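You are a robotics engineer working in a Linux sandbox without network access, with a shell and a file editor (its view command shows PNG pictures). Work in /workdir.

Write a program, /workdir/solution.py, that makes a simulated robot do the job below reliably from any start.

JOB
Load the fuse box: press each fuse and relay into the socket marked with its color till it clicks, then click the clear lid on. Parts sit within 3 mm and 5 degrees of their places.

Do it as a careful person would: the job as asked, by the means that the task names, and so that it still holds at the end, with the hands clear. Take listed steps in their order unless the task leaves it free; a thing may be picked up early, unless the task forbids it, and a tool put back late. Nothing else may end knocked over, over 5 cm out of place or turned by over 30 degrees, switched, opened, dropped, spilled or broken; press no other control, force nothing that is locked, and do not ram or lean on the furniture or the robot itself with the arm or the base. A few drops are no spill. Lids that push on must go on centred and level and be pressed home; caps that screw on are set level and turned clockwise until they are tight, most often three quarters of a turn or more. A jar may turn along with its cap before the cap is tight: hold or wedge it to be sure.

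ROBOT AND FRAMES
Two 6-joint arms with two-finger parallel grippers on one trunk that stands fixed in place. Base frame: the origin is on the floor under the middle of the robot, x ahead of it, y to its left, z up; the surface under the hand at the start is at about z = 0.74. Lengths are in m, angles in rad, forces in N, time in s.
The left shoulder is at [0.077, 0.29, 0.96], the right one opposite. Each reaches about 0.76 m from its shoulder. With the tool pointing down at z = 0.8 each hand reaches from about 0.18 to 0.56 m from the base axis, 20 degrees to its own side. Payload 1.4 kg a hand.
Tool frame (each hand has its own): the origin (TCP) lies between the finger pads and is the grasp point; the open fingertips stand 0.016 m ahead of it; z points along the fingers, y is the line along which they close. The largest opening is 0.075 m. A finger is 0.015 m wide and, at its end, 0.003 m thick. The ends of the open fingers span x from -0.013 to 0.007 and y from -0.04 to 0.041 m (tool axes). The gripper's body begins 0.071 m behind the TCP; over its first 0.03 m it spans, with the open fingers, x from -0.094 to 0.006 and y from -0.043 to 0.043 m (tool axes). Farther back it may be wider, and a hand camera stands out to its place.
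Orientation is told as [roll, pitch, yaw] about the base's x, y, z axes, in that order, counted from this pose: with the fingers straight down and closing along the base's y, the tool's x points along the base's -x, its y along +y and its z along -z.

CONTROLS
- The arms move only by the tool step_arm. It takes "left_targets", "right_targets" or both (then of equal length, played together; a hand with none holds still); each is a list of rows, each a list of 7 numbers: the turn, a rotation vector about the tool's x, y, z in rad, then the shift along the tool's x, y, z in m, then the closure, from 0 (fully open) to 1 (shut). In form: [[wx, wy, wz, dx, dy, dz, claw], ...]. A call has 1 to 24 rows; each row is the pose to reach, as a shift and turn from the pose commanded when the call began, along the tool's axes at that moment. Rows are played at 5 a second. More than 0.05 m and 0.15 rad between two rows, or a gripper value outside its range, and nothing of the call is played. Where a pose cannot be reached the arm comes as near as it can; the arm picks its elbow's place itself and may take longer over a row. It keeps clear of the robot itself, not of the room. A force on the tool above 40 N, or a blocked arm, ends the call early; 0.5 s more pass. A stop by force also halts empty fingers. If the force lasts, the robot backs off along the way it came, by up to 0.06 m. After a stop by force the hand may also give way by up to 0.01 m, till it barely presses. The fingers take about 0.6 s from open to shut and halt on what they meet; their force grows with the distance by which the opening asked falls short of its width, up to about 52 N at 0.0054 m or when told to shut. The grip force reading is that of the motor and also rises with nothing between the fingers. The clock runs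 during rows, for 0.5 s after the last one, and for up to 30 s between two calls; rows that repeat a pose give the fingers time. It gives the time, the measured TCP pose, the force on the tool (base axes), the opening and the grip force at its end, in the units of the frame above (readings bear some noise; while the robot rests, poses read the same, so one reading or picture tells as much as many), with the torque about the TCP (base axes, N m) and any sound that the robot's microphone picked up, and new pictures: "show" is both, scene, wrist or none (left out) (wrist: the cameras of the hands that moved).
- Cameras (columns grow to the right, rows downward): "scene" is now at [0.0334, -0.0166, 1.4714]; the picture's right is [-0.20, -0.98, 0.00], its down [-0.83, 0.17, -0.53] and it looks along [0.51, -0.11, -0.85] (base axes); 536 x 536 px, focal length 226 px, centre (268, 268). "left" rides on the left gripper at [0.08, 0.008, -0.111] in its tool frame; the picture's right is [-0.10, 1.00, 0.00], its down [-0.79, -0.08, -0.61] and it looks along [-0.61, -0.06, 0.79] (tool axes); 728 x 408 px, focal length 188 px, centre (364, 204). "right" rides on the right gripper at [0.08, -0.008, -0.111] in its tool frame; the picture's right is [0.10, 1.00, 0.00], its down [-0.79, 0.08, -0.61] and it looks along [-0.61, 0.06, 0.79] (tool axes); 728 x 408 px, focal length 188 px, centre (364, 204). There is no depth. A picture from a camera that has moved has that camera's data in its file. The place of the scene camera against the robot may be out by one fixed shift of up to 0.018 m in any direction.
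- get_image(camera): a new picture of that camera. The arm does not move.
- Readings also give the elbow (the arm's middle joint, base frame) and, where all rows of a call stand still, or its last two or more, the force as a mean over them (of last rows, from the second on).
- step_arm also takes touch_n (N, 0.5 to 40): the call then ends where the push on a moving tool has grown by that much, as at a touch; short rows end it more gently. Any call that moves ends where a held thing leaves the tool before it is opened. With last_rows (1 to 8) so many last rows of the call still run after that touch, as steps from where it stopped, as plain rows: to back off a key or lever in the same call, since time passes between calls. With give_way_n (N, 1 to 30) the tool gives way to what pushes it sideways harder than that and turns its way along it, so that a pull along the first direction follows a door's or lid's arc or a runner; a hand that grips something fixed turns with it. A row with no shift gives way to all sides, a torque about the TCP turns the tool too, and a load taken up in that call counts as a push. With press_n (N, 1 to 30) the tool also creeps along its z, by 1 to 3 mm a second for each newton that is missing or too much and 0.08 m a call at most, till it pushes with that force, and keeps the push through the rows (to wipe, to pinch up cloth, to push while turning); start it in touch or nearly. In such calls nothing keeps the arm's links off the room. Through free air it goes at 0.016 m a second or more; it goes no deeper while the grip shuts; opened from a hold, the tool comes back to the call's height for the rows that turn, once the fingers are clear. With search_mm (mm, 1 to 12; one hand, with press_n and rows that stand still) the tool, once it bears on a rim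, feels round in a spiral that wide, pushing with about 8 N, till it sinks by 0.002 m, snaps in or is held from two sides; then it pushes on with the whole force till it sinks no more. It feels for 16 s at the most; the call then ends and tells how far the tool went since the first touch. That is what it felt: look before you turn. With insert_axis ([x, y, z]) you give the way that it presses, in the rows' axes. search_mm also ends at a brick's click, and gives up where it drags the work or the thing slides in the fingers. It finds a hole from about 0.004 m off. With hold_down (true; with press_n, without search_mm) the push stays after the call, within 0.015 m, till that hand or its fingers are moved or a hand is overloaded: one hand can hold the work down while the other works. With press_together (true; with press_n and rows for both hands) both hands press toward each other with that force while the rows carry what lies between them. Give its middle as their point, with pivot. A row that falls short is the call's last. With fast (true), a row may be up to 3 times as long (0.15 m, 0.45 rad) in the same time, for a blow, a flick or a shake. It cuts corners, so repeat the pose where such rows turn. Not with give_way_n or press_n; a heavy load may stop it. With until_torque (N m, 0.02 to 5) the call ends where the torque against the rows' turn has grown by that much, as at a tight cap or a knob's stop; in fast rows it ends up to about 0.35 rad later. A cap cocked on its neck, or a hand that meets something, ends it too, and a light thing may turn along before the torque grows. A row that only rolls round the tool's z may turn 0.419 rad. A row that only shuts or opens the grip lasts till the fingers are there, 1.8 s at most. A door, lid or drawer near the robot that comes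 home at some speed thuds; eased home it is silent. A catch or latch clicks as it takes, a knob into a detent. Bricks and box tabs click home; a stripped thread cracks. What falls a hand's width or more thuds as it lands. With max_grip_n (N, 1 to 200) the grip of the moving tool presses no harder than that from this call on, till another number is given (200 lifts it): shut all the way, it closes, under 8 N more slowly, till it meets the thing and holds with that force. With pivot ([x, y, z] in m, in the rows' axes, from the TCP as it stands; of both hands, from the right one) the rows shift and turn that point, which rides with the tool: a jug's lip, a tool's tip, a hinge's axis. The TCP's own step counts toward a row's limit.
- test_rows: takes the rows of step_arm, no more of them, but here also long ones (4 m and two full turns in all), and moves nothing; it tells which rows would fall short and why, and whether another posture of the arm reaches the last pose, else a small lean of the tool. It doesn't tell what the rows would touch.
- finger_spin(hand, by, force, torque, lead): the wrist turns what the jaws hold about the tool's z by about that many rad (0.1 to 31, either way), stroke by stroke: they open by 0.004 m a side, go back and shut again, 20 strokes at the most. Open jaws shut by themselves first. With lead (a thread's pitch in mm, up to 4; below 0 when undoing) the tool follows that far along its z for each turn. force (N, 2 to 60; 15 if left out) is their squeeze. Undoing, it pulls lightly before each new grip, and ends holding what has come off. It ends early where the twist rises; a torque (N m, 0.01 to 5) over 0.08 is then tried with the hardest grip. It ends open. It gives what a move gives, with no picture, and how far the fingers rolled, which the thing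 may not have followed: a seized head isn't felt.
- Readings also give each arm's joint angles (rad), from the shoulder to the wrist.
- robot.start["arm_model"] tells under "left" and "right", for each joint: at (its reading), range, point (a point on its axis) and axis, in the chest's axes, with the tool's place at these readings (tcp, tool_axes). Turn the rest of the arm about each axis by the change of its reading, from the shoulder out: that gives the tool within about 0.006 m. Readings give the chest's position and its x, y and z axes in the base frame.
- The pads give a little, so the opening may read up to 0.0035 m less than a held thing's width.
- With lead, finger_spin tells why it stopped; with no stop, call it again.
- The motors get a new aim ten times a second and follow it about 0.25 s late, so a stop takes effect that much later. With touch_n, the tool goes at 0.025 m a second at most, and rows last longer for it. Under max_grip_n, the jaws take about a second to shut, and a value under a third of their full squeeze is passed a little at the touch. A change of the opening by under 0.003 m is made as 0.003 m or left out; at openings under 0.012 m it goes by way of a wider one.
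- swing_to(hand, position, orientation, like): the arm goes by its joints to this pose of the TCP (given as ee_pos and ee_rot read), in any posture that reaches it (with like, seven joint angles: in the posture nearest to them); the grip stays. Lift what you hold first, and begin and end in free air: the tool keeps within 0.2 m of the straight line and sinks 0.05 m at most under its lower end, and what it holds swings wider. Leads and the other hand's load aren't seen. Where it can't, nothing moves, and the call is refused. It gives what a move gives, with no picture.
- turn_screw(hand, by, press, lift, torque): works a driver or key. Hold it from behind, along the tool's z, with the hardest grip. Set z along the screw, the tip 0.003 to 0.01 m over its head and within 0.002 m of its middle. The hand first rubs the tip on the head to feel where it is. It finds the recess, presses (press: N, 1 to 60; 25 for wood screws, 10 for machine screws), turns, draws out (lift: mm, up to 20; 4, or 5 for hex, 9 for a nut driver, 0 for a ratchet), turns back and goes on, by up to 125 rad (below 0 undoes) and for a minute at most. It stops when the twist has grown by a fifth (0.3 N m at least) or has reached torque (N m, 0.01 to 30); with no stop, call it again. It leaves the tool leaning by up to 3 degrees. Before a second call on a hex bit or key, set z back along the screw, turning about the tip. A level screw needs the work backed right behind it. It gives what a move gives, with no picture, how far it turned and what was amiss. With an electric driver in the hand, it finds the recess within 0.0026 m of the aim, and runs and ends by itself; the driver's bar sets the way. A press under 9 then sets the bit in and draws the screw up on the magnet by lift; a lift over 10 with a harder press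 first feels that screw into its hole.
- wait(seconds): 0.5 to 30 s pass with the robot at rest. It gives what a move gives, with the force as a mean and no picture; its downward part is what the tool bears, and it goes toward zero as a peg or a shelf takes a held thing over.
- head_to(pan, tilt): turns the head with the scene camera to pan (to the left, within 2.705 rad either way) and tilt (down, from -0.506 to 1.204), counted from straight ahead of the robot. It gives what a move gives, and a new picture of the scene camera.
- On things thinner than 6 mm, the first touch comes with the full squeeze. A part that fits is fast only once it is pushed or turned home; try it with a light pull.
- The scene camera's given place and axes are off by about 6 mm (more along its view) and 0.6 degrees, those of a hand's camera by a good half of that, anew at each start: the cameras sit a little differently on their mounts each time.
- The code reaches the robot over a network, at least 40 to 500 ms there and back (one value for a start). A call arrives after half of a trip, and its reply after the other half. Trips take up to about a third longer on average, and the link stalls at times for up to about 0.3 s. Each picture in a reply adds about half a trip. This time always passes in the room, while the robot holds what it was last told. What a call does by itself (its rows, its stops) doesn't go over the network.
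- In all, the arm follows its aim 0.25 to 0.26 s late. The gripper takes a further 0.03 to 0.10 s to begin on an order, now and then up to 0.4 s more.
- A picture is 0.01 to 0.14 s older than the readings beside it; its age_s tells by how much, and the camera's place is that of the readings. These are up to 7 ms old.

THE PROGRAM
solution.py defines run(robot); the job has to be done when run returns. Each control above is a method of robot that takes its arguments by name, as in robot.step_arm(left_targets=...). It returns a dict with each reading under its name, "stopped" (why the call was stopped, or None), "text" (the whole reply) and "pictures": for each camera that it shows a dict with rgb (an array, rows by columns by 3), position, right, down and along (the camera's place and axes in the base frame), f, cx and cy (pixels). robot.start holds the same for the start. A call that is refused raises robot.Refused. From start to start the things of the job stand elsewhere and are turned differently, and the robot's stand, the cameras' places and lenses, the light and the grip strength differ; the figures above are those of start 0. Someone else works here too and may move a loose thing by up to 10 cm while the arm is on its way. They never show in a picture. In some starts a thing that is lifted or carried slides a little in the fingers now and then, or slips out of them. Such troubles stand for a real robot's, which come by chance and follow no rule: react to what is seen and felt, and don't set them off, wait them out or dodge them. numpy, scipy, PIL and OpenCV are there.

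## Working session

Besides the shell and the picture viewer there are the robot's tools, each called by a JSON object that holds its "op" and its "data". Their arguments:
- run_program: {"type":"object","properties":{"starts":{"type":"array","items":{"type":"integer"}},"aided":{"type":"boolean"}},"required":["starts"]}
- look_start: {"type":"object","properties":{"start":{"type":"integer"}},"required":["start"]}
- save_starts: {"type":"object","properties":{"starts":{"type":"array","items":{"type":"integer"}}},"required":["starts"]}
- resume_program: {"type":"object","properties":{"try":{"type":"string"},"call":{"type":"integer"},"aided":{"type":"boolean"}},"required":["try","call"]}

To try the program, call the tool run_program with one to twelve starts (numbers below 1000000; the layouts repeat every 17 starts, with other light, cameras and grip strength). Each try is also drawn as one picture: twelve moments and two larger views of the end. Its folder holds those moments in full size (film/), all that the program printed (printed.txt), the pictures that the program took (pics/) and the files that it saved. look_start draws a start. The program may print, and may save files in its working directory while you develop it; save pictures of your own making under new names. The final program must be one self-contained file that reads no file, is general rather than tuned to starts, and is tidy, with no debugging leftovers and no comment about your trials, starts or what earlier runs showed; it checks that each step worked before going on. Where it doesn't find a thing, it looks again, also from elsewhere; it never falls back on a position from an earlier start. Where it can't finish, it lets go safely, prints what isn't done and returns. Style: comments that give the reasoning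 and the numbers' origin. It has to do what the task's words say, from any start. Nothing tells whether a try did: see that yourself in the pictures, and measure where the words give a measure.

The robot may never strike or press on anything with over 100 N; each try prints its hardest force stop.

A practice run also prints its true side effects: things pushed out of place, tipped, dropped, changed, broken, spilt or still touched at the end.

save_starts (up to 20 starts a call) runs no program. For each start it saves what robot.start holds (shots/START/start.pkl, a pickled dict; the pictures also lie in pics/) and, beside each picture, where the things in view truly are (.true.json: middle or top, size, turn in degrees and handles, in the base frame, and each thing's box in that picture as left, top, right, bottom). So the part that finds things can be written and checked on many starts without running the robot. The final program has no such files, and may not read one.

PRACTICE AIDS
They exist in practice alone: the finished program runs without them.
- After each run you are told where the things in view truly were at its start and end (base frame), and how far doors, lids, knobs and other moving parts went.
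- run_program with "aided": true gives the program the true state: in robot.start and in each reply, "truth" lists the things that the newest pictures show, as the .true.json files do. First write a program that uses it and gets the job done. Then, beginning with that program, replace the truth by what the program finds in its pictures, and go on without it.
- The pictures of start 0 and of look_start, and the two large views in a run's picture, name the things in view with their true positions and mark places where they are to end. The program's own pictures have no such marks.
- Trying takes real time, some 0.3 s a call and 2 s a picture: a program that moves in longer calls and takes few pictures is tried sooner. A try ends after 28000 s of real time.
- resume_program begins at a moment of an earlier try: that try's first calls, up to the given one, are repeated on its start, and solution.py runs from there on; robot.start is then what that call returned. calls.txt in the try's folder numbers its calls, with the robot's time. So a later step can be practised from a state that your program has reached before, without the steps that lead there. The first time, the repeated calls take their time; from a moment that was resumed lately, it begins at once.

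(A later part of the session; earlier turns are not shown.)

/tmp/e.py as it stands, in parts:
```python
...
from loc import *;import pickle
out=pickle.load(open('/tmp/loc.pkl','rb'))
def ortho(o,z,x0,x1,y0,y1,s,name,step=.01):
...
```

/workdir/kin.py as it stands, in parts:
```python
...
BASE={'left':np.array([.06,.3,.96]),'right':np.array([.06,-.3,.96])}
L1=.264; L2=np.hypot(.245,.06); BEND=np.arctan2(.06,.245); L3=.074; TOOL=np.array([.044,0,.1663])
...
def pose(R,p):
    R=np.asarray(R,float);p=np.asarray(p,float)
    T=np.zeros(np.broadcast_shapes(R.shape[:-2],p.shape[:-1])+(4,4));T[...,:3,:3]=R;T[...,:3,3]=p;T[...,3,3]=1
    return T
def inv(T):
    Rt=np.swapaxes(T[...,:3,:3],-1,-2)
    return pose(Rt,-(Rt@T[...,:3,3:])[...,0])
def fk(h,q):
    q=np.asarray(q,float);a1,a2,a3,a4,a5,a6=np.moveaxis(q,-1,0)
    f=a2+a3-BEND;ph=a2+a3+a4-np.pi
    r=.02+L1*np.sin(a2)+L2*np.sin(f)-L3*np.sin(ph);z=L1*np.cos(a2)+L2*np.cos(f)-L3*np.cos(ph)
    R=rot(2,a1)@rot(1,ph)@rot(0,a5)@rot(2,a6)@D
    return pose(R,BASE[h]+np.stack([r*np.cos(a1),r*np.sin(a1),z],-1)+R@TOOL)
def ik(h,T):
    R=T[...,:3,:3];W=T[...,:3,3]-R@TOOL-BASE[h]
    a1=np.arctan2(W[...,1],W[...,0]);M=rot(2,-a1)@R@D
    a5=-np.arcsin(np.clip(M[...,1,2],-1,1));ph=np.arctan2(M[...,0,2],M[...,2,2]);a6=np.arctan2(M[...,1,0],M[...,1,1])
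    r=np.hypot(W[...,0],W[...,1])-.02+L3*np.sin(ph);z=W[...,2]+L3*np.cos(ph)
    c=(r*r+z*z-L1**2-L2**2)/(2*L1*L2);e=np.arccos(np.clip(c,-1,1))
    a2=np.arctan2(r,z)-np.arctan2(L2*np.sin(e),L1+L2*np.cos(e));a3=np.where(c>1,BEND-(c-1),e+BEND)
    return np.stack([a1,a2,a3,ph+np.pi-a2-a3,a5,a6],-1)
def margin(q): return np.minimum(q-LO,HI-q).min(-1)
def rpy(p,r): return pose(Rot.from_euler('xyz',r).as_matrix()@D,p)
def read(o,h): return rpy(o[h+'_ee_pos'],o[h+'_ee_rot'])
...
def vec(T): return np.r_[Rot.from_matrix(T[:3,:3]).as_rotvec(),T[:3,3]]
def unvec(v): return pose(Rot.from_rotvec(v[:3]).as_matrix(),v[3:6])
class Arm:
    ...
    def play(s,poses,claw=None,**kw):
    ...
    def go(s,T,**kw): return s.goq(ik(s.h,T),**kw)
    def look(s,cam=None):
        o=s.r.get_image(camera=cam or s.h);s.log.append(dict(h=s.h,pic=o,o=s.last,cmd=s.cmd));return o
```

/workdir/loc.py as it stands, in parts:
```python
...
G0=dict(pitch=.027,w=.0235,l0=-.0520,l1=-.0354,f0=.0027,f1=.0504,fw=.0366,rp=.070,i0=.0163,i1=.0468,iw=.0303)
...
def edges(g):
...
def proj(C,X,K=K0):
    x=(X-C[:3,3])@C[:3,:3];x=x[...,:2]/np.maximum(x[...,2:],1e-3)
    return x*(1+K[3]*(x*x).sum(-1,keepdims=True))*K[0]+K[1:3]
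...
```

View /workdir/v/a.png

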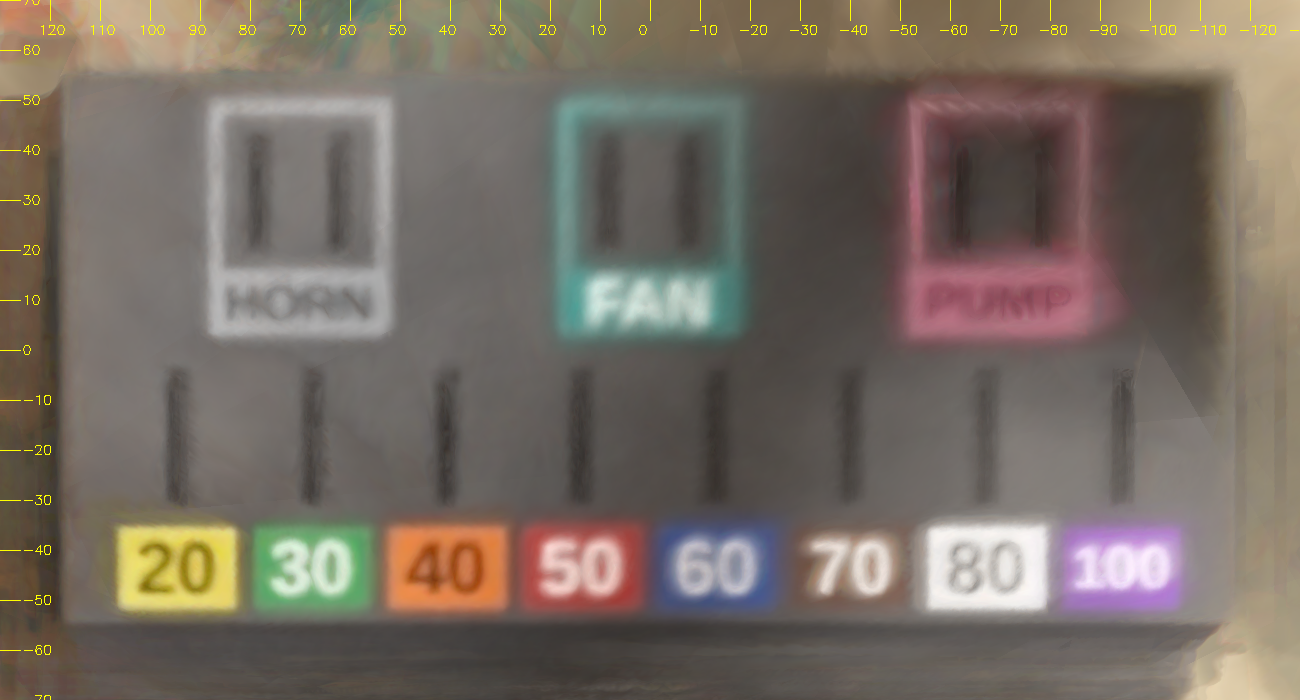

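View /workdir/v/b.png

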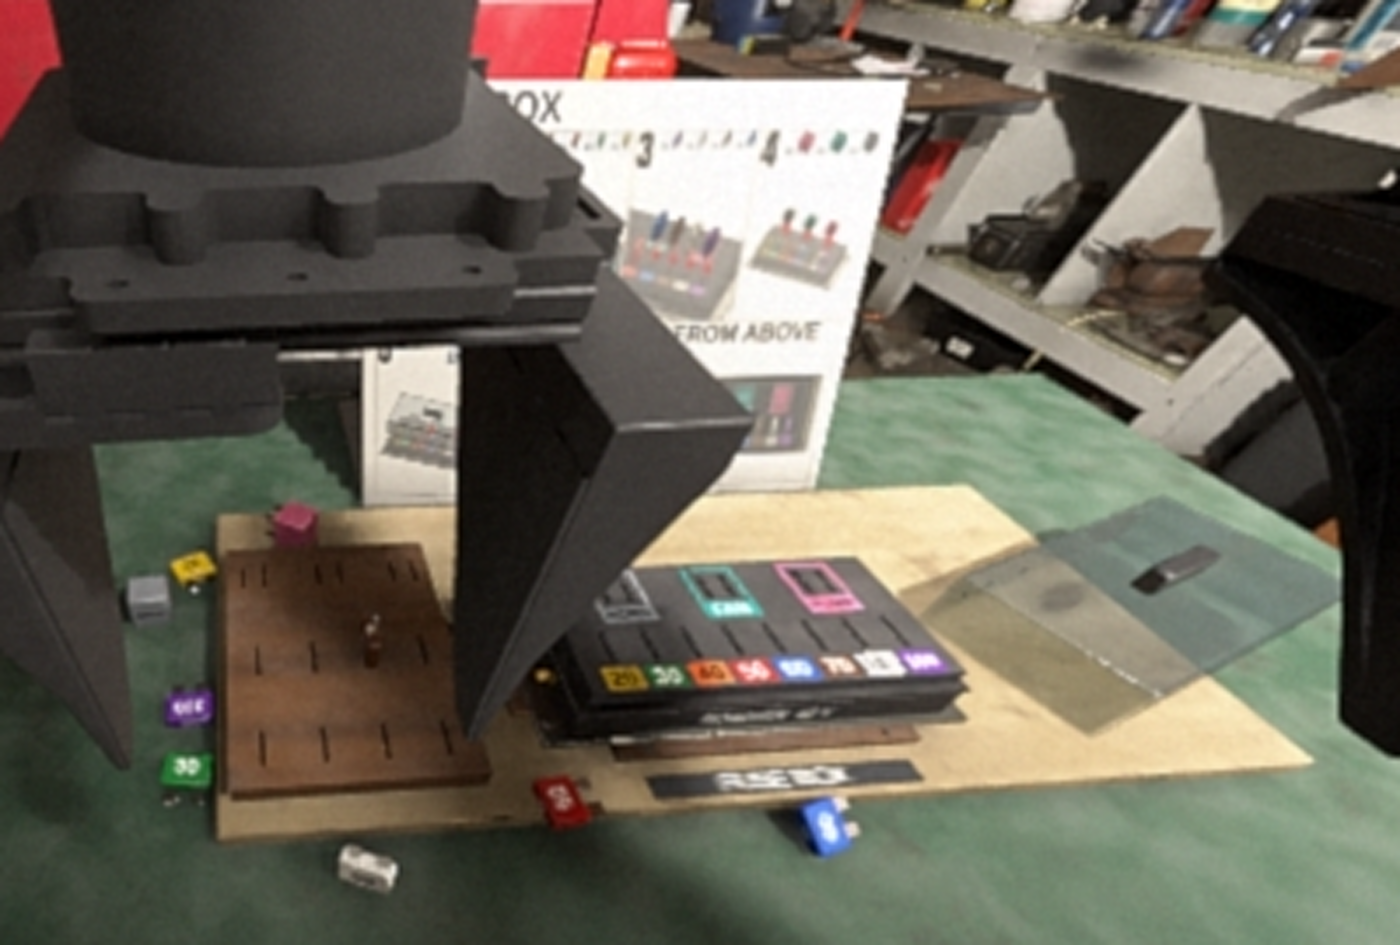

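```bash
cd /workdir; cat > /tmp/f.py <<'EOF'
import sys;sys.path.insert(0,'/workdir');sys.path.insert(0,'/tmp')
from e import *
o=[e for e in out if e['s'] in(0,9) and e['m'][2].sum()>200][::3]
a=ortho(o,-.04,-.13,.21,-.36,.36,1600,'v/b.png',.02)
b=ortho(o,-.026,-.13,.13,.12,.36,2090,'v/c.png',.02)
cv2.imwrite('v/b.png',np.hstack([a[:540],b[:540]]))
EOF
python3 /tmp/f.py 2>/dev/null
cat > /tmp/g.py <<'EOF'
import sys;sys.path.insert(0,'/workdir')
from loc import *;import pickle
np.set_printoptions(precision=1,suppress=True,linewidth=200)
out=pickle.load(open('/tmp/loc.pkl','rb'))
X0=edges(G0)[0]
def grav(q):
    # potential of rough link masses
    def U(q):
        a2,a3,a4=q[...,1],q[...,2],q[...,3];z1=L1*np.cos(a2);z2=z1+L2*np.cos(a2+a3-BEND);T=fk('right',q)
        zg=(T@[-.035,0,-.11,1])[...,2]
        return 9.81*(1.4*z1/2+1.0*(z1+z2)/2+.45*z2+.9*zg)
    return np.stack([(U(q+d*1e-5)-U(q-d*1e-5))/2e-5 for d in np.eye(6)],-1)
for s in (0,2,9):
  for h in BASE:
    o=[e for e in out if e['s']==s and e['h']==h and e['m'][2].sum()>170]
    Q=np.array([ik(h,e['T']) for e in o]);Qc=np.array([ik(h,e['cmd']) for e in o]);tau=grav(Q);sg=np.sign(Qc-Q)
    off=np.array([.505,o[0]['py'],.795]);M0=inv(o[0]['T'])@pose(o[0]['C0'][:3,:3],o[0]['C0'][:3,3]+off)
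    def cams(v):
        q=Q+v[:6]+v[6:12]*tau+v[12:18]*sg+v[24:30]*np.tanh(tau/.1)
        C=fk(h,q)@M0@unvec(v[18:24]);C[:,:3,3]-=off+v[30:33];return C
    def res(v,pri):
        C=cams(v);return np.concatenate([((proj(c,X0[e['m'][2]])-e['m'][0][e['m'][2]])*e['m'][1][e['m'][2]]).sum(1)[::2] for c,e in zip(C,o)]+[v/pri])
    for name,pri in [('offs',[.05]*6+[1e-7]*12+[.01]*6+[1e-7]*6+[1e-3]*3),('+sag',[.05]*6+[.02]*6+[1e-7]*6+[.01]*6+[1e-7]*6+[1e-3]*3),('+play',[.05]*6+[.02]*6+[.02]*6+[.01]*6+[.02]*6+[1e-3]*3)]:
        pri=np.array(pri);r=least_squares(res,np.zeros(33),args=(pri,),x_scale=pri,loss='soft_l1');C=cams(r.x)
        d=np.array([vec(inv(c@inv(M0))@e['C']@inv(M0)) for c,e in zip(C,o)])
        print(s,h,name,'px %.2f'%r.fun.std(),'rot mrad',np.median(abs(d[:,:3]),0)*1.5e3,'mm',np.median(abs(d[:,3:]),0)*1.5e3)
    v=r.x*1000;print('    off',v[:6],'sag',v[6:12],'\n    dir',v[12:18],'gravsign',v[24:30],'cam',v[18:24],v[30:])
EOF
python3 /tmp/g.py
```

```text
0 left offs px 0.63 rot mrad [15.9 10.9  8.2] mm [1.5 1.7 2.4]
0 left +sag px 0.61 rot mrad [13.7  7.5  6.3] mm [1.3 1.8 1.7]
0 left +play px 0.51 rot mrad [12.2  7.8  6.6] mm [1.4 1.7 1.8]
    off [ -1.6   2.9  12.6 -17.2 -14.2  13.3] sag [ -0.   -0.7   4.9 -13.   11.5  -0.8] 
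    dir [-0.9 -0.2  0.6  1.   0.5  0.5] gravsign [ 0.  -0.5 -2.   0.6 -4.3 -8.3] cam [-11.8   0.4  -0.3  -0.7  -4.3  -3.1] [ 1.5 -4.5  0.2]
0 right offs px 0.73 rot mrad [14.3 13.9  3.5] mm [1.6 2.3 1.7]
0 right +sag px 0.70 rot mrad [14.1 11.4  3. ] mm [1.1 2.3 1.2]
0 right +play px 0.51 rot mrad [12.2 13.5  2.5] mm [1.5 1.2 1.8]
    off [  3.8 -18.1  16.8  18.    6.1  22.2] sag [-0.  -1.4 -1.4  6.1 13.2  0.1] 
    dir [-1.9 -1.   0.1  0.1 -1.  -0.9] gravsign [ 0.   2.8 -2.6 -4.3 -3.6  4.3] cam [ 0.4 -3.  -3.  -2.1 -1.7 -9. ] [-13.    1.6   0.1]
2 left offs px 0.58 rot mrad [8.4 4.8 4.4] mm [1.  1.2 1.2]
2 left +sag px 0.56 rot mrad [7.2 6.1 3.6] mm [1.  1.2 0.8]
2 left +play px 0.44 rot mrad [5.7 4.6 3.3] mm [1.  1.1 0.8]
    off [  7.5 -22.4  21.1 -13.3 -20.7   6.9] sag [  0.   -1.7   2.6 -18.7 -11.7  -0.4] 
    dir [-1.5 -1.4 -0.6 -0.5 -0.5 -2.2] gravsign [ 0.   3.3 -3.1 -2.8 -2.4 -1.1] cam [-6.8  0.3  0.  -1.2 -5.7 -5.5] [-0.8 -1.3  0.2]
2 right offs px 0.80 rot mrad [11.5 12.6  4.1] mm [2.  1.7 2.4]
2 right +sag px 0.77 rot mrad [12.3 11.   4.2] mm [1.6 2.1 1.8]
2 right +play px 0.41 rot mrad [5.6 4.3 3. ] mm [0.6 0.9 0.9]
    off [  9.1 -10.5   1.4 -16.9 -21.1  -1.2] sag [-0.  -1.4 -2.5 -4.6  7.8  0.1] 
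    dir [-2.8 -2.  -1.1 -0.3 -1.3 -3.3] gravsign [ 0.   1.6 -0.2 -2.2 -4.4 -4.7] cam [-2.2 -0.8 -0.5 -0.1 -3.3 -5.5] [-1.5 -0.2 -3.6]
9 left offs px 0.67 rot mrad [ 7.4 11.7  7.9] mm [1.1 1.7 2.4]
9 left +sag px 0.66 rot mrad [8.8 8.2 6.3] mm [0.9 1.8 1.8]
9 left +play px 0.40 rot mrad [8.2 6.7 5.1] mm [1.  1.2 1.4]
    off [ -3.6 -16.1   5.4  -2.    0.8 -15. ] sag [ -0.   -1.6  -0.3 -14.2   0.7   0.5] 
    dir [-2.  -0.9 -0.2  0.2  0.1 -1.1] gravsign [-0.   2.5 -0.9 -0.3 -5.  -1.7] cam [-2.1 -4.2 -2.1 -1.6 -0.3 -2.8] [-3.6 -1.  -0. ]
9 right offs px 0.81 rot mrad [13.3 17.2  6.5] mm [1.3 2.3 2.8]
9 right +sag px 0.74 rot mrad [12.7 13.3  4.8] mm [2.  1.7 1.2]
9 right +play px 0.33 rot mrad [ 8.9 11.4  3.4] mm [1.9 1.3 1.1]
    off [-13.2 -17.4  -3.6 -22.3  64.3  56.3] sag [-0.  -1.7 -3.1 -6.2 -0.9  0.3] 
    dir [-2.9 -1.1 -0.7 -1.1 -1.3 -0.4] gravsign [-0.   2.7  0.6  1.3 -2.2 -3.2] cam [10.1 -1.8 -3.8  1.7  5.4 -3.5] [1.  4.2 0.4]
```

View /workdir/v/b.png

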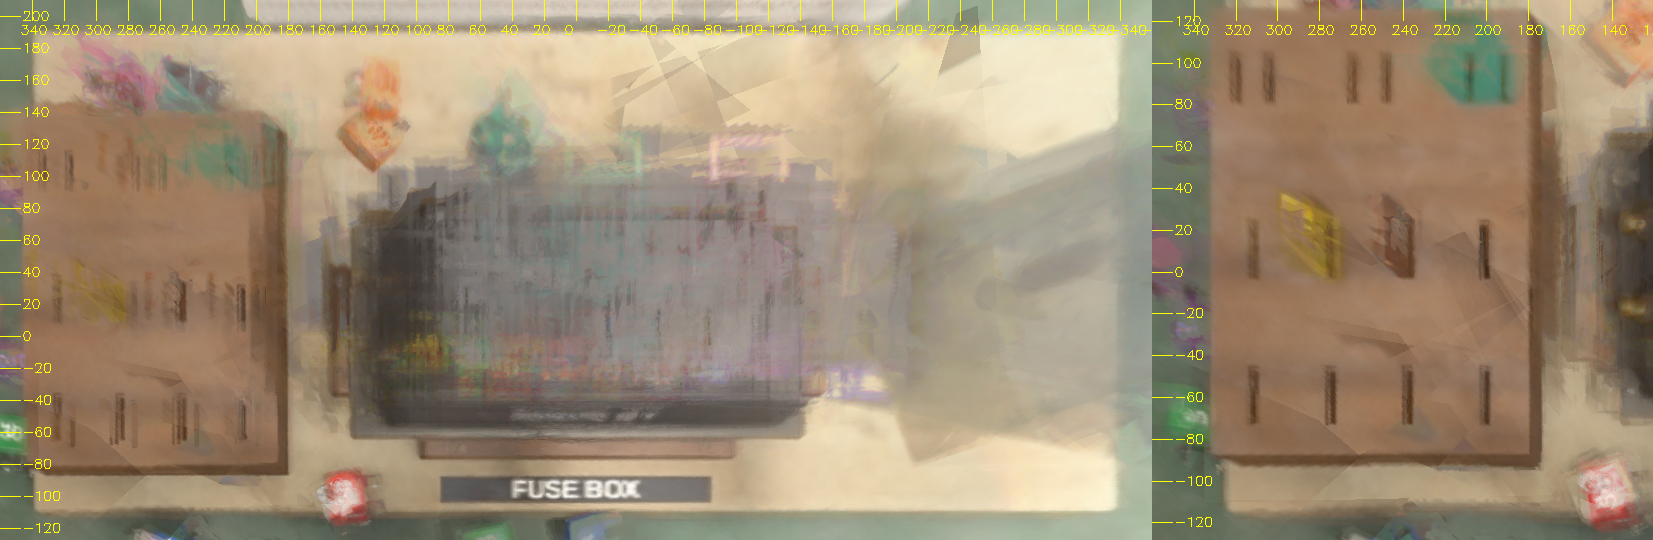

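```bash
cd /workdir
cat > /tmp/h.py <<'EOF'
import sys;sys.path.insert(0,'/workdir')
from kin import *;import pickle
np.set_printoptions(precision=2,suppress=True,linewidth=200)
def jac(h,q):
    T=fk(h,q);J=[]
    for d in np.eye(6):
        T2=fk(h,q+d*1e-6);J.append(np.r_[T2[:3,3]-T[:3,3],Rot.from_matrix(T2[:3,:3]@T[:3,:3].T).as_rotvec()]/1e-6)
    return np.array(J).T
for s in (0,9):
  log=pickle.load(open(f'runs/004_start{s}/log.pkl','rb'))
  for h in BASE:
    E=[];Tq=[]
    for e in log:
        if e['h']!=h or 'pic' not in e: continue
        qc=ik(h,e['cmd']);qm=ik(h,read(e['o'],h));E.append(qc-qm);Tq.append(jac(h,qm).T@np.r_[e['o'][h+'_force'],e['o'][h+'_ft_torque']])
    E=np.array(E);Tq=np.array(Tq)
    print(s,h,[ '%.1f/%.2f r%.2f'%(*np.polyfit(E[:,j],Tq[:,j],1),np.corrcoef(E[:,j],Tq[:,j])[0,1]) for j in range(6)])
EOF
python3 /tmp/h.py
cat > solution.py <<'EOF'
import sys,pickle; sys.path.insert(0,'/workdir')
from kin import *
np.set_printoptions(precision=1,suppress=True,linewidth=200)
def run(robot):
    log=[];rng=np.random.default_rng(1)
    a=Arm(robot,'right',log);h='right'
    T=rpy([.5,-.18,.88],[0,-.3,0]);a.go(T,hold=2);q0=ik(h,T)
    out=[]
    seq=list(range(0,40,4))+list(range(40,-40,-4))+list(range(-40,1,4))
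    for k in seq:
        qc=q0+k*1e-3*np.array([.4,1,-1,1,1,1]);o=a.play([fk(h,qc)])
        qm=ik(h,read(o,h));out.append((k,qc,qm,o))
    for i in range(3):
        o=robot.wait(seconds=1);out.append((k,qc,ik(h,read(o,h)),o))
    pickle.dump(out,open('log.pkl','wb'))
    print('done')
EOF
```

```text
0 left ['-30.9/-0.09 r-0.28', '5.7/0.15 r0.23', '-51.5/0.01 r-0.78', '38.0/0.10 r0.56', '0.6/-0.01 r0.05', '-4.4/0.01 r-0.29']
0 right ['-3.6/0.04 r-0.07', '17.3/0.02 r0.73', '-55.8/-0.22 r-0.73', '37.6/0.02 r0.61', '0.0/0.01 r0.00', '-8.1/-0.01 r-0.55']
9 left ['-15.8/0.02 r-0.13', '10.3/0.10 r0.48', '-34.8/0.01 r-0.51', '29.2/0.08 r0.46', '-2.3/0.02 r-0.17', '-6.0/-0.01 r-0.35']
9 right ['5.2/-0.12 r0.09', '21.9/0.11 r0.66', '-57.0/0.06 r-0.62', '22.2/0.16 r0.32', '0.7/-0.02 r0.10', '-8.5/0.01 r-0.46']
```

{"op": "run_program", "data": {"starts": [0]}}

```text
start 0: the program ran to its end; ended at 40 s after 46 calls; force stops 0; side effects: none; picture: runs/005_start0/film.png
truly, at the start (base frame, m): yellow maxi fuse middle [0.632, 0.178, 0.744], turned -154.0 degrees; green maxi fuse middle [0.441, 0.18, 0.744], turned 172.0 degrees; orange maxi fuse middle [0.651, -0.052, 0.759], turned 92.0 degrees; red maxi fuse middle [0.402, -0.043, 0.759], turned -167.0 degrees; blue maxi fuse middle [0.38, -0.193, 0.751], turned -164.0 degrees; brown maxi fuse middle [0.515, 0.058, 0.774], turned -90.0 degrees; white maxi fuse middle [0.372, 0.079, 0.757], turned 154.0 degrees; purple maxi fuse middle [0.501, 0.179, 0.744], turned 3.0 degrees; horn relay middle [0.597, 0.21, 0.754], turned 96.0 degrees; fan relay middle [0.617, -0.14, 0.769], turned -25.0 degrees; pump relay middle [0.656, 0.1, 0.769], turned 68.0 degrees; fuse box lid middle [0.516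, -0.486, 0.786], turned 109.0 degrees; black fuse panel middle [0.505, -0.18, 0.775], turned -90.0 degrees; fuse box parts board middle [0.545, -0.18, 0.754], turned -90.0 degrees
truly, at the end (base frame, m): yellow maxi fuse middle [0.632, 0.178, 0.744], turned -154.0 degrees; green maxi fuse middle [0.441, 0.18, 0.744], turned 172.0 degrees; orange maxi fuse middle [0.651, -0.052, 0.759], turned 92.0 degrees; red maxi fuse middle [0.402, -0.043, 0.759], turned -167.0 degrees; blue maxi fuse middle [0.38, -0.193, 0.751], turned -164.0 degrees; brown maxi fuse middle [0.515, 0.058, 0.774], turned -90.0 degrees; white maxi fuse middle [0.372, 0.079, 0.757], turned 154.0 degrees; purple maxi fuse middle [0.501, 0.179, 0.744], turned 3.0 degrees; horn relay middle [0.597, 0.21, 0.754], turned 96.0 degrees; fan relay middle [0.617, -0.14, 0.769], turned -25.0 degrees; pump relay middle [0.656, 0.1, 0.769], turned 68.0 degrees; fuse box lid middle [0.516, -0.486, 0.786], turned 109.0 degrees; black fuse panel middle [0.505, -0.18, 0.775], turned -90.0 degrees; fuse box parts board middle [0.545, -0.18, 0.754], turned -90.0 degrees; fuse box leaflet middle [0.81, -0.18, 0.873], turned -90.0 degrees
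done
```

```bash
cd /workdir; python3 -c "
from kin import *;import pickle,glob
np.set_printoptions(precision=1,suppress=True,linewidth=200)
out=pickle.load(open(sorted(glob.glob('runs/*/log.pkl'))[-1],'rb'));q0=out[0][1]
for k,qc,qm,o in out: print(k,(qm-q0)*1e3,(qc-qm)*1e3,o['t'])
"
```

```text
0 [  3.9 -22.6  39.1  -9.3   8.   -4.3] [ -3.9  22.6 -39.1   9.3  -8.    4.3] 3.7
4 [  4.3 -21.7  36.5  -9.6   7.3  -4.6] [ -2.7  25.7 -40.5  13.6  -3.3   8.6] 4.5
8 [ 4.6 -9.7 16.6 -6.5 10.1  2.2] [ -1.4  17.7 -24.6  14.5  -2.1   5.8] 5.3
12 [ 5.2 -6.5  9.9 -4.2 10.9  5.6] [ -0.4  18.5 -21.9  16.2   1.1   6.4] 6.0
16 [ 8.4  0.8 -1.3  3.1  9.6  5.1] [ -2.   15.2 -14.7  12.9   6.4  10.9] 6.8
20 [ 6.6  2.4 -2.9  4.8 15.8 13.4] [  1.4  17.6 -17.1  15.2   4.2   6.6] 7.6
24 [ 7.7  4.1 -4.1  8.5 15.5 18.8] [  1.9  19.9 -19.9  15.5   8.5   5.2] 8.4
28 [ 8.5  5.8 -6.1 12.9 20.3 24.5] [  2.7  22.2 -21.9  15.1   7.7   3.5] 9.2
32 [  9.8  11.6 -13.3  18.4  20.3  27.7] [  3.   20.4 -18.7  13.6  11.7   4.3] 10.0
36 [  9.7  28.  -36.   33.4  27.5  31.1] [4.7 8.  0.  2.6 8.5 4.9] 10.7
40 [ 12.6  26.1 -35.   34.1  28.1  33.1] [ 3.4 13.9 -5.   5.9 11.9  6.9] 11.5
36 [ 11.9  25.3 -33.5  33.6  27.8  31.9] [ 2.5 10.7 -2.5  2.4  8.2  4.1] 12.3
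32 [  9.8  28.  -36.5  34.3  25.8  32. ] [ 3.   4.   4.5 -2.3  6.2  0. ] 13.1
28 [ 11.5  25.2 -28.9  27.6  24.9  30.4] [-0.3  2.8  0.9  0.4  3.1 -2.4] 13.9
24 [  9.9  27.3 -29.9  30.7  24.5  28.9] [-0.3 -3.3  5.9 -6.7 -0.5 -4.9] 14.6
20 [  9.4  25.7 -27.5  27.8  24.6  27.5] [-1.4 -5.7  7.5 -7.8 -4.6 -7.5] 15.4
16 [  8.5  25.6 -25.8  26.8  21.8  20.6] [ -2.1  -9.6   9.8 -10.8  -5.8  -4.6] 16.2
12 [  7.2  25.6 -17.2  16.9  18.6  14.2] [ -2.4 -13.6   5.2  -4.9  -6.6  -2.2] 17.0
8 [  5.6  26.7 -17.5  18.   19.5  15.7] [ -2.4 -18.7   9.5 -10.  -11.5  -7.7] 17.8
4 [  5.   22.1 -10.1  13.1  15.2  13.5] [ -3.4 -18.1   6.1  -9.1 -11.2  -9.5] 18.5
0 [  4.2  22.6 -10.1  11.8  10.   10.5] [ -4.2 -22.6  10.1 -11.8 -10.  -10.5] 19.3
-4 [ 2.8 15.1 -5.5  9.1  3.6  4.5] [ -4.4 -19.1   9.5 -13.1  -7.6  -8.5] 20.1
-8 [-1.7 10.7  2.1  1.5  4.3  0.6] [ -1.5 -18.7   5.9  -9.5 -12.3  -8.6] 20.9
-12 [-2.7 11.9 -1.5  4.6 -1.9 -3.3] [ -2.1 -23.9  13.5 -16.6 -10.1  -8.7] 21.7
-16 [ -3.   -3.3  18.9 -12.9  -6.1  -8.8] [ -3.4 -12.7  -2.9  -3.1  -9.9  -7.2] 22.5
-20 [ -3.7  -1.5  19.1 -13.3 -11.9 -12.1] [ -4.3 -18.5   0.9  -6.7  -8.1  -7.9] 23.3
-24 [ -4.7   0.4  14.7 -11.  -14.8 -17.9] [ -4.9 -24.4   9.3 -13.   -9.2  -6.1] 24.1
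-28 [ -8.   -8.5  26.4 -25.5 -17.2 -23.2] [ -3.2 -19.5   1.6  -2.5 -10.8  -4.8] 24.8
-32 [ -7.6 -10.9  27.9 -26.6 -24.4 -27.2] [ -5.2 -21.1   4.1  -5.4  -7.6  -4.8] 25.6
-36 [ -9.9 -13.8  26.7 -25.7 -31.  -31.4] [ -4.5 -22.2   9.3 -10.3  -5.   -4.6] 26.4
-40 [-11.8 -19.7  33.3 -31.1 -29.3 -33.9] [ -4.2 -20.3   6.7  -8.9 -10.7  -6.1] 27.2
-36 [-10.7 -22.8  38.2 -32.5 -31.  -33.2] [ -3.7 -13.2  -2.2  -3.5  -5.   -2.8] 27.9
-32 [ -9.2 -22.7  39.8 -34.4 -29.8 -32.6] [-3.6 -9.3 -7.8  2.4 -2.2  0.6] 28.7
-28 [-11.  -21.8  38.1 -32.3 -27.4 -32.9] [ -0.2  -6.2 -10.1   4.3  -0.6   4.9] 29.5
-24 [ -8.2 -21.5  37.9 -31.9 -29.3 -32.8] [ -1.4  -2.5 -13.9   7.9   5.3   8.8] 30.3
-20 [ -7.1 -22.7  38.8 -31.  -24.3 -31. ] [ -0.9   2.7 -18.8  11.    4.3  11. ] 31.1
-16 [ -7.3 -22.5  33.5 -28.1 -24.3 -23.1] [  0.9   6.5 -17.5  12.1   8.3   7.1] 31.8
-12 [ -6.5 -22.5  20.4 -18.7 -22.3 -16.8] [ 1.7 10.5 -8.4  6.7 10.3  4.8] 32.6
-8 [ -5.4 -19.   15.1 -14.4 -20.3 -13.3] [ 2.2 11.  -7.1  6.4 12.3  5.3] 33.4
-4 [ -5.  -19.6  14.4 -13.5 -11.5 -11.7] [  3.4  15.6 -10.4   9.5   7.5   7.7] 34.1
0 [ -4.4 -17.6  12.5 -12.   -9.7  -7.7] [  4.4  17.6 -12.5  12.    9.7   7.7] 34.9
0 [ -4.4 -17.5  12.7 -12.3  -9.7  -7.7] [  4.4  17.5 -12.7  12.3   9.7   7.7] 36.5
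0 [ -4.2 -17.4  12.6 -12.3  -9.7  -7.9] [  4.2  17.4 -12.6  12.3   9.7   7.9] 38.0
0 [ -4.  -17.2  12.6 -12.5  -9.8  -8.1] [  4.   17.2 -12.6  12.5   9.8   8.1] 39.6
```

```bash
cd /workdir; python3 -c "
from kin import *;import pickle,glob
np.set_printoptions(precision=1,suppress=True,linewidth=200)
out=pickle.load(open(sorted(glob.glob('runs/*/log.pkl'))[-1],'rb'));q0=out[0][1]
for k,qc,qm,o in out[:42]:
    j=np.array(o['right_joint angles']);q=np.array([j[0],j[1],j[3],j[4],np.pi/2-j[5],-j[6]])
    print(k,(q-q0)*1e3,(qc-q)*1e3,vec(inv(fk('right',q))@read(o,'right'))*1e3)
"
```

```text
0 [  3.6 -22.3  39.9  -8.5   7.8  -5.1] [ -3.6  22.3 -39.9   8.5  -7.8   5.1] [-0.7 -1.8 -1.  -0.5  0.3 -0.3]
4 [  3.6 -22.3  35.9  -8.5   7.8  -5.1] [ -2.   26.3 -39.9  12.5  -3.8   9.1] [ 0.3  0.  -1.3  0.2  0.2  0.4]
8 [  5.6 -10.3  16.9  -7.5   8.8   0.9] [ -2.4  18.3 -24.9  15.5  -0.8   7.1] [-0.7  1.6 -0.5  0.2 -0.3  0.2]
12 [ 5.6 -6.3  9.9 -5.5  8.8  3.9] [ -0.8  18.3 -21.9  17.5   3.2   8.1] [-1.6  1.6 -1.4  0.3 -0.  -0.1]
16 [ 8.6  1.7 -2.1  3.5  8.8  5.9] [ -2.2  14.3 -13.9  12.5   7.2  10.1] [-0.8 -0.2  1.   0.   0.1 -0.2]
20 [ 7.6  1.7 -2.1  3.5 15.8 12.9] [  0.4  18.3 -17.9  16.5   4.2   7.1] [ 0.6  1.1  0.3  0.  -0.5  0.1]
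24 [ 7.6  5.7 -6.1 10.5 15.8 19.9] [  2.   18.3 -17.9  13.5   8.2   4.1] [-0.1 -1.6  1.1 -0.1  0.  -0.2]
28 [ 8.6  5.7 -6.1 13.5 19.8 24.9] [  2.6  22.3 -21.9  14.5   8.2   3.1] [-0.6 -0.4  0.6 -0.1  0.1  0.1]
32 [ 10.6  10.7 -13.1  17.5  21.8  28.9] [  2.2  21.3 -18.9  14.5  10.2   3.1] [ 2.1  1.2  1.8  0.2 -0.6  0.3]
36 [ 10.6  28.7 -37.1  34.5  26.8  29.9] [3.8 7.3 1.1 1.5 9.2 6.1] [-0.6 -0.6 -0.3 -0.1 -0.3 -0. ]
40 [ 12.6  28.7 -37.1  34.5  26.8  33.9] [ 3.4 11.3 -2.9  5.5 13.2  6.1] [-1.4 -0.6  0.8  0.2  0.2 -0.6]
36 [ 12.6  28.7 -37.1  34.5  26.8  31.9] [1.8 7.3 1.1 1.5 9.2 4.1] [-0.9 -0.6  0.7  0.3 -0.3 -0.7]
32 [ 10.6  28.7 -37.1  34.5  26.8  31.9] [ 2.2  3.3  5.1 -2.5  5.2  0.1] [ 1.1 -0.6  0.7 -0.1 -0.5 -0.1]
28 [ 10.6  26.7 -32.1  29.5  24.8  31.9] [ 0.6  1.3  4.1 -1.5  3.2 -3.9] [-0.4 -0.2  0.6  0.4  0.4  0.1]
24 [ 10.6  26.7 -28.1  29.5  24.8  28.9] [-1.  -2.7  4.1 -5.5 -0.8 -4.9] [ 0.5 -0.1  0.7 -0.3 -0.3 -0.1]
20 [ 10.6  26.7 -28.1  29.5  22.8  26.9] [-2.6 -6.7  8.1 -9.5 -2.8 -6.9] [-1.9 -1.7  0.6 -0.5 -0.2 -0.2]
16 [  7.6  26.7 -28.1  29.5  22.8  21.9] [ -1.2 -10.7  12.1 -13.5  -6.8  -5.9] [ 0.4 -1.7  0.5 -0.   0.3  0.1]
12 [  7.6  26.7 -18.1  17.5  19.8  15.9] [ -2.8 -14.7   6.1  -5.5  -7.8  -3.9] [ 1.1 -1.1  2.  -0.1 -0.3 -0.2]
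8 [  5.6  26.7 -18.1  17.5  19.8  15.9] [ -2.4 -18.7  10.1  -9.5 -11.8  -7.9] [ 0.6  0.9  0.1  0.3 -0.1  0.1]
4 [  5.6  21.7 -11.1  12.5  14.8  12.9] [ -4.  -17.7   7.1  -8.5 -10.8  -8.9] [ 0.2  2.  -0.2  0.5 -0.3  0.3]
0 [  3.6  21.7 -11.1  12.5   8.8  10.9] [ -3.6 -21.7  11.1 -12.5  -8.8 -10.9] [-1.   1.5 -0.3  0.5  0.4  0.6]
-4 [ 1.6 14.7 -4.1  8.5  3.8  3.9] [ -3.2 -18.7   8.1 -12.5  -7.8  -7.9] [-0.3 -0.4 -1.8 -0.1  0.5 -0.2]
-8 [-1.4 12.7 -0.1  3.5  3.8  0.9] [ -1.8 -20.7   8.1 -11.5 -11.8  -8.9] [-0.8 -1.5  0.8 -0.1 -0.1 -0.3]
-12 [-3.4 12.7 -0.1  5.5 -3.2 -3.1] [ -1.4 -24.7  12.1 -17.5  -8.8  -8.9] [-2.3 -2.6 -0.2 -0.7  0.7 -0.6]
-16 [ -3.4  -1.3  16.9 -12.5  -5.2  -8.1] [ -3.  -14.7  -0.9  -3.5 -10.8  -7.9] [ 0.7 -0.6  0.3  0.2 -0.1 -0.4]
-20 [ -3.4  -1.3  16.9 -10.5 -10.2 -12.1] [ -4.6 -18.7   3.1  -9.5  -9.8  -7.9] [ 1.5 -1.2  0.3 -0.  -0.4  0.5]
-24 [ -3.4  -1.3  16.9 -12.5 -15.2 -19.1] [ -6.2 -22.7   7.1 -11.5  -8.8  -4.9] [ 0.3  1.1 -0.1 -0.2 -0.5  0.3]
-28 [ -8.4 -10.3  27.9 -26.5 -19.2 -24.1] [ -2.8 -17.7   0.1  -1.5  -8.8  -3.9] [-1.7  1.8 -1.4  0.2  0.5  0.3]
-32 [ -8.4 -11.3  27.9 -26.5 -24.2 -25.1] [ -4.4 -20.7   4.1  -5.5  -7.8  -6.9] [0.  0.1 1.3 0.1 0.4 0.1]
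-36 [-10.4 -15.3  28.9 -27.5 -31.2 -29.1] [ -4.  -20.7   7.1  -8.5  -4.8  -6.9] [0.  1.  1.7 0.  0.4 0.1]
-40 [-12.4 -20.3  34.9 -31.5 -29.2 -34.1] [ -3.6 -19.7   5.1  -8.5 -10.8  -5.9] [-0.3 -0.7 -0.7 -0.3  0.3 -0.1]
-36 [-10.4 -22.3  39.9 -33.5 -31.2 -34.1] [ -4.  -13.7  -3.9  -2.5  -4.8  -1.9] [-0.5 -1.  -0.6 -0.5 -0.  -0.5]
-32 [ -8.4 -22.3  39.9 -33.5 -29.2 -34.1] [-4.4 -9.7 -7.9  1.5 -2.8  2.1] [ 0.4 -1.6 -0.6 -0.5 -0.4 -0.1]
-28 [-10.4 -22.3  37.9 -33.5 -27.2 -34.1] [-0.8 -5.7 -9.9  5.5 -0.8  6.1] [ 0.9  1.7 -0.8  0.4 -0.4  0.2]
-24 [ -8.4 -22.3  37.9 -33.5 -29.2 -32.1] [ -1.2  -1.7 -13.9   9.5   5.2   8.1] [ 0.7  2.3  0.2  0.6 -0.   0.2]
-20 [ -6.4 -22.3  37.9 -29.5 -24.2 -31.1] [ -1.6   2.3 -17.9   9.5   4.2  11.1] [ 0.  -1.   0.7 -0.2 -0.3  0.1]
-16 [ -6.4 -22.3  30.9 -26.5 -24.2 -22.1] [  0.    6.3 -14.9  10.5   8.2   6.1] [ 0.6  0.8  1.7  0.4 -0.4  0.5]
-12 [ -6.4 -22.3  18.9 -17.5 -22.2 -17.1] [ 1.6 10.3 -6.9  5.5 10.2  5.1] [ 0.1  0.  -0.2  0.2 -0.1  0.2]
-8 [ -5.4 -18.3  14.9 -13.5 -20.2 -13.1] [ 2.2 10.3 -6.9  5.5 12.2  5.1] [-0.3 -1.4  0.3 -0.3  0.1 -0.2]
-4 [ -5.4 -18.3  14.9 -13.5 -10.2 -12.1] [  3.8  14.3 -10.9   9.5   6.2   8.1] [ 0.7 -2.1 -0.6 -0.5 -0.  -0.6]
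0 [ -3.4 -17.3  13.9 -12.5 -10.2  -8.1] [  3.4  17.3 -13.9  12.5  10.2   8.1] [-0.5 -1.1  0.7 -0.5 -0.3 -0.4]
0 [ -3.4 -17.3  13.9 -12.5 -10.2  -8.1] [  3.4  17.3 -13.9  12.5  10.2   8.1] [-0.5 -1.1  0.7 -0.5 -0.3 -0.3]
```

```bash
cd /workdir; cat > solution.py <<'EOF'
import sys,pickle; sys.path.insert(0,'/workdir')
from kin import *
np.set_printoptions(precision=3,suppress=True,linewidth=200)
def line(A,B,step=.01):
    n=max(1,int(np.ceil(np.linalg.norm(B[:3,3]-A[:3,3])/step)));d=vec(inv(A)@B)
    return [A@unvec(d*(i+1)/n) for i in range(n)]
def run(robot):
    log=[]
    a=Arm(robot,'right',log);b=Arm(robot,'left',log);h='right'
    b.claw=1.;a.claw=1.
    # side and front pictures of the left gripper
    b.go(rpy([.40,.02,.97],[0,0,0]),hold=2)
    a.go(pose(Rot.from_euler('xyz',[0,-.9,1.45]).as_matrix()@D,[.38,-.13,1.0]),hold=3,claw=0.);a.look();b.look('scene')
    b.go(rpy([.40,.02,.97],[0,0,1.5]),hold=3,claw=0.);a.look()
    b.go(rpy([.40,.02,.97],[0,0,1.5]),hold=4,claw=1.);a.look()
    a.go(rpy([.35,-.3,.95],[0,0,0]),claw=1.)
    for name,r,p in [('vert',[0,0,0],[.30,.30]),('cam35',[0,-.61,0],[.50,.30]),('cam45',[0,-.785,0],[.55,.30]),('cam55',[0,-.96,0],[.55,.30]),('cam70',[0,-1.22,0],[.60,.30]),
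                   ('body35',[0,.61,1.57],[.36,.25]),('body45',[0,.785,1.57],[.36,.25]),('body55',[0,.96,1.57],[.36,.25]),('body70',[0,1.22,1.57],[.36,.25]),
                   ('side45',[.785,0,0],[.34,.40]),('side60',[1.05,0,0],[.34,.40]),('side75',[1.3,0,0],[.34,.40])]:
        T=rpy(p+[.85],r);q=ik('left',T)
        if margin(q)<.02: print(name,'unreachable',q);continue
        b.go(T,hold=1);E=T.copy();E[2,3]=.72
        o=b.play(line(T,E),touch_n=8)
        print(name,o['left_ee_pos'],o['left_ee_rot'],o['left_force'],o['left_ft_torque'],o['t'])
        if name in('cam55','body55'): b.look('scene')
        b.go(T)
    print(o['text'])
    pickle.dump(log,open('log.pkl','wb'))
EOF
```

```text
(no output)
```

{"op": "run_program", "data": {"starts": [1], "aided": true}}

```text
start 1: the program ran to its end; ended at 97 s after 49 calls; force stops 0; side effects: none; picture: runs/006_start1/film.png
truly, at the start (base frame, m): yellow maxi fuse middle [0.515, 0.045, 0.774], turned -90.0 degrees; green maxi fuse middle [0.387, -0.205, 0.752], turned 179.0 degrees; orange maxi fuse middle [0.515, -0.029, 0.774], turned -90.0 degrees; red maxi fuse middle [0.381, -0.087, 0.751], turned 150.0 degrees; blue maxi fuse middle [0.382, -0.143, 0.752], turned 180.0 degrees; brown maxi fuse middle [0.515, 0.008, 0.774], turned -90.0 degrees; white maxi fuse middle [0.366, -0.032, 0.744], turned -168.0 degrees; purple maxi fuse middle [0.673, 0.152, 0.744], turned 96.0 degrees; horn relay middle [0.669, 0.04, 0.769], turned 129.0 degrees; fan relay middle [0.627, -0.122, 0.769], turned 121.0 degrees; pump relay middle [0.515, 0.161, 0.754], turned 50.0 degrees; fuse box lid middle [0.581, -0.548, 0.786], turned 117.0 degrees; black fuse panel middle [0.505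, -0.23, 0.775], turned -90.0 degrees; fuse box parts board middle [0.545, -0.23, 0.754], turned -90.0 degrees; mailer leaflet middle [0.617, 0.66, 0.913], turned -90.0 degrees
truly, at the end (base frame, m): yellow maxi fuse middle [0.515, 0.045, 0.774], turned -90.0 degrees; green maxi fuse middle [0.387, -0.205, 0.752], turned 179.0 degrees; orange maxi fuse middle [0.515, -0.029, 0.774], turned -90.0 degrees; red maxi fuse middle [0.381, -0.087, 0.751], turned 150.0 degrees; blue maxi fuse middle [0.382, -0.143, 0.752], turned 180.0 degrees; brown maxi fuse middle [0.515, 0.008, 0.774], turned -90.0 degrees; white maxi fuse middle [0.366, -0.032, 0.744], turned -168.0 degrees; purple maxi fuse middle [0.673, 0.152, 0.744], turned 96.0 degrees; horn relay middle [0.669, 0.04, 0.769], turned 129.0 degrees; fan relay middle [0.627, -0.122, 0.769], turned 121.0 degrees; pump relay middle [0.515, 0.161, 0.754], turned 50.0 degrees; fuse box lid middle [0.581, -0.548, 0.786], turned 117.0 degrees; black fuse panel middle [0.505, -0.23, 0.775], turned -90.0 degrees; fuse box parts board middle [0.545, -0.23, 0.754], turned -90.0 degrees
l changed by as much as was asked; the commanded pose now lies on the row's line, as far along as the tool got
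cam45 [0.5772, 0.5904, 0.8812] [0.12, -0.873, -0.082] [1.1, 0.3, 0.8] [0.03, -0.01, 0.03] 41.0
cam55 [0.5771, 0.59, 0.8918] [0.177, -1.042, -0.143] [2.2, 1.5, 0.7] [0.01, 0.08, 0.03] 49.4
STOP stopped in row 11 (left hand): the force on the tool changed by as much as was asked; the commanded pose now lies on the row's line, as far along as the tool got
cam70 [0.6285, 0.5925, 0.9536] [0.566, -1.338, -0.532] [1.0, 0.2, -0.3] [0.03, -0.03, 0.0] 56.9
body35 [0.466, 0.5588, 0.9797] [-0.521, -0.061, 0.972] [-2.4, -1.4, -0.4] [-0.03, 0.01, 0.0] 64.0
STOP stopped in row 3 (left hand): the force on the tool changed by as much as was asked; the commanded pose now lies on the row's line, as far along as the tool got
body45 [0.4056, 0.5318, 1.0385] [-0.513, -0.065, 0.979] [1.1, 2.6, 1.7] [-0.02, 0.01, -0.02] 67.9
STOP stopped in row 2 (left hand): the force on the tool changed by as much as was asked; the commanded pose now lies on the row's line, as far along as the tool got
body55 [0.3983, 0.5243, 1.0485] [-0.513, -0.07, 0.979] [2.2, 3.6, 2.1] [0.0, 0.0, 0.0] 71.1
body70 [0.3726, 0.5009, 1.0711] [-0.517, -0.08, 0.981] [-2.0, -1.5, -2.3] [0.03, -0.01, -0.03] 74.8
side45 [0.332, 0.5927, 1.1788] [2.075, -0.515, -0.613] [-2.1, -1.0, 0.8] [-0.02, 0.08, 0.03] 86.7
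side60 [0.2624, 0.5244, 1.2004] [2.176, -0.524, -0.613] [-2.3, -1.8, -1.6] [-0.01, 0.03, 0.06] 91.0
side75 [0.2302, 0.4887, 1.2134] [2.183, -0.529, -0.618] [-0.6, -0.5, 1.3] [-0.02, 0.06, 0.05] 96.3
t: 96.3
left_ee_pos: [0.2302, 0.4887, 1.2134]
left_ee_rot: [2.183, -0.529, -0.618]
left_force: [-0.6, -0.5, 1.3]
left_ft_torque: [-0.02, 0.06, 0.05]
left_width: 0.0
left_grip_force: 34.8
left_joint angles: [-0.169, -0.538, 0.0, 2.724, -1.539, 2.47, -1.752]
left_elbow: [-0.0533, 0.28, 1.1868]
left hand out of reach, approached as far as the arm can: row 7 (row 7: joint 4 at its end (1 is at the shoulder); short by 0.011 m and 0.0 rad)
right_ee_pos: [0.3514, -0.298, 0.9506]
right_ee_rot: [0.009, -0.016, 0.009]
right_force: [0.4, 0.4, 0.1]
right_ft_torque: [0.01, 0.03, 0.02]
right_width: 0.0
right_grip_force: 34.6
right_joint angles: [0.003, 0.232, 0.0, 1.681, 1.215, 1.562, -0.007]
right_elbow: [0.141, -0.3001, 1.217]
left joints allow a turn about the tool's z of: [0.0, -3.316]
chest position: [0.0, 0.0001, 0.9599]
chest axes: [[1.0, 0.0, 0.0], [0.0, 1.0, 0.0], [0.0, 0.0, 1.0]]
head pan, tilt: [-0.281, 0.871]
```

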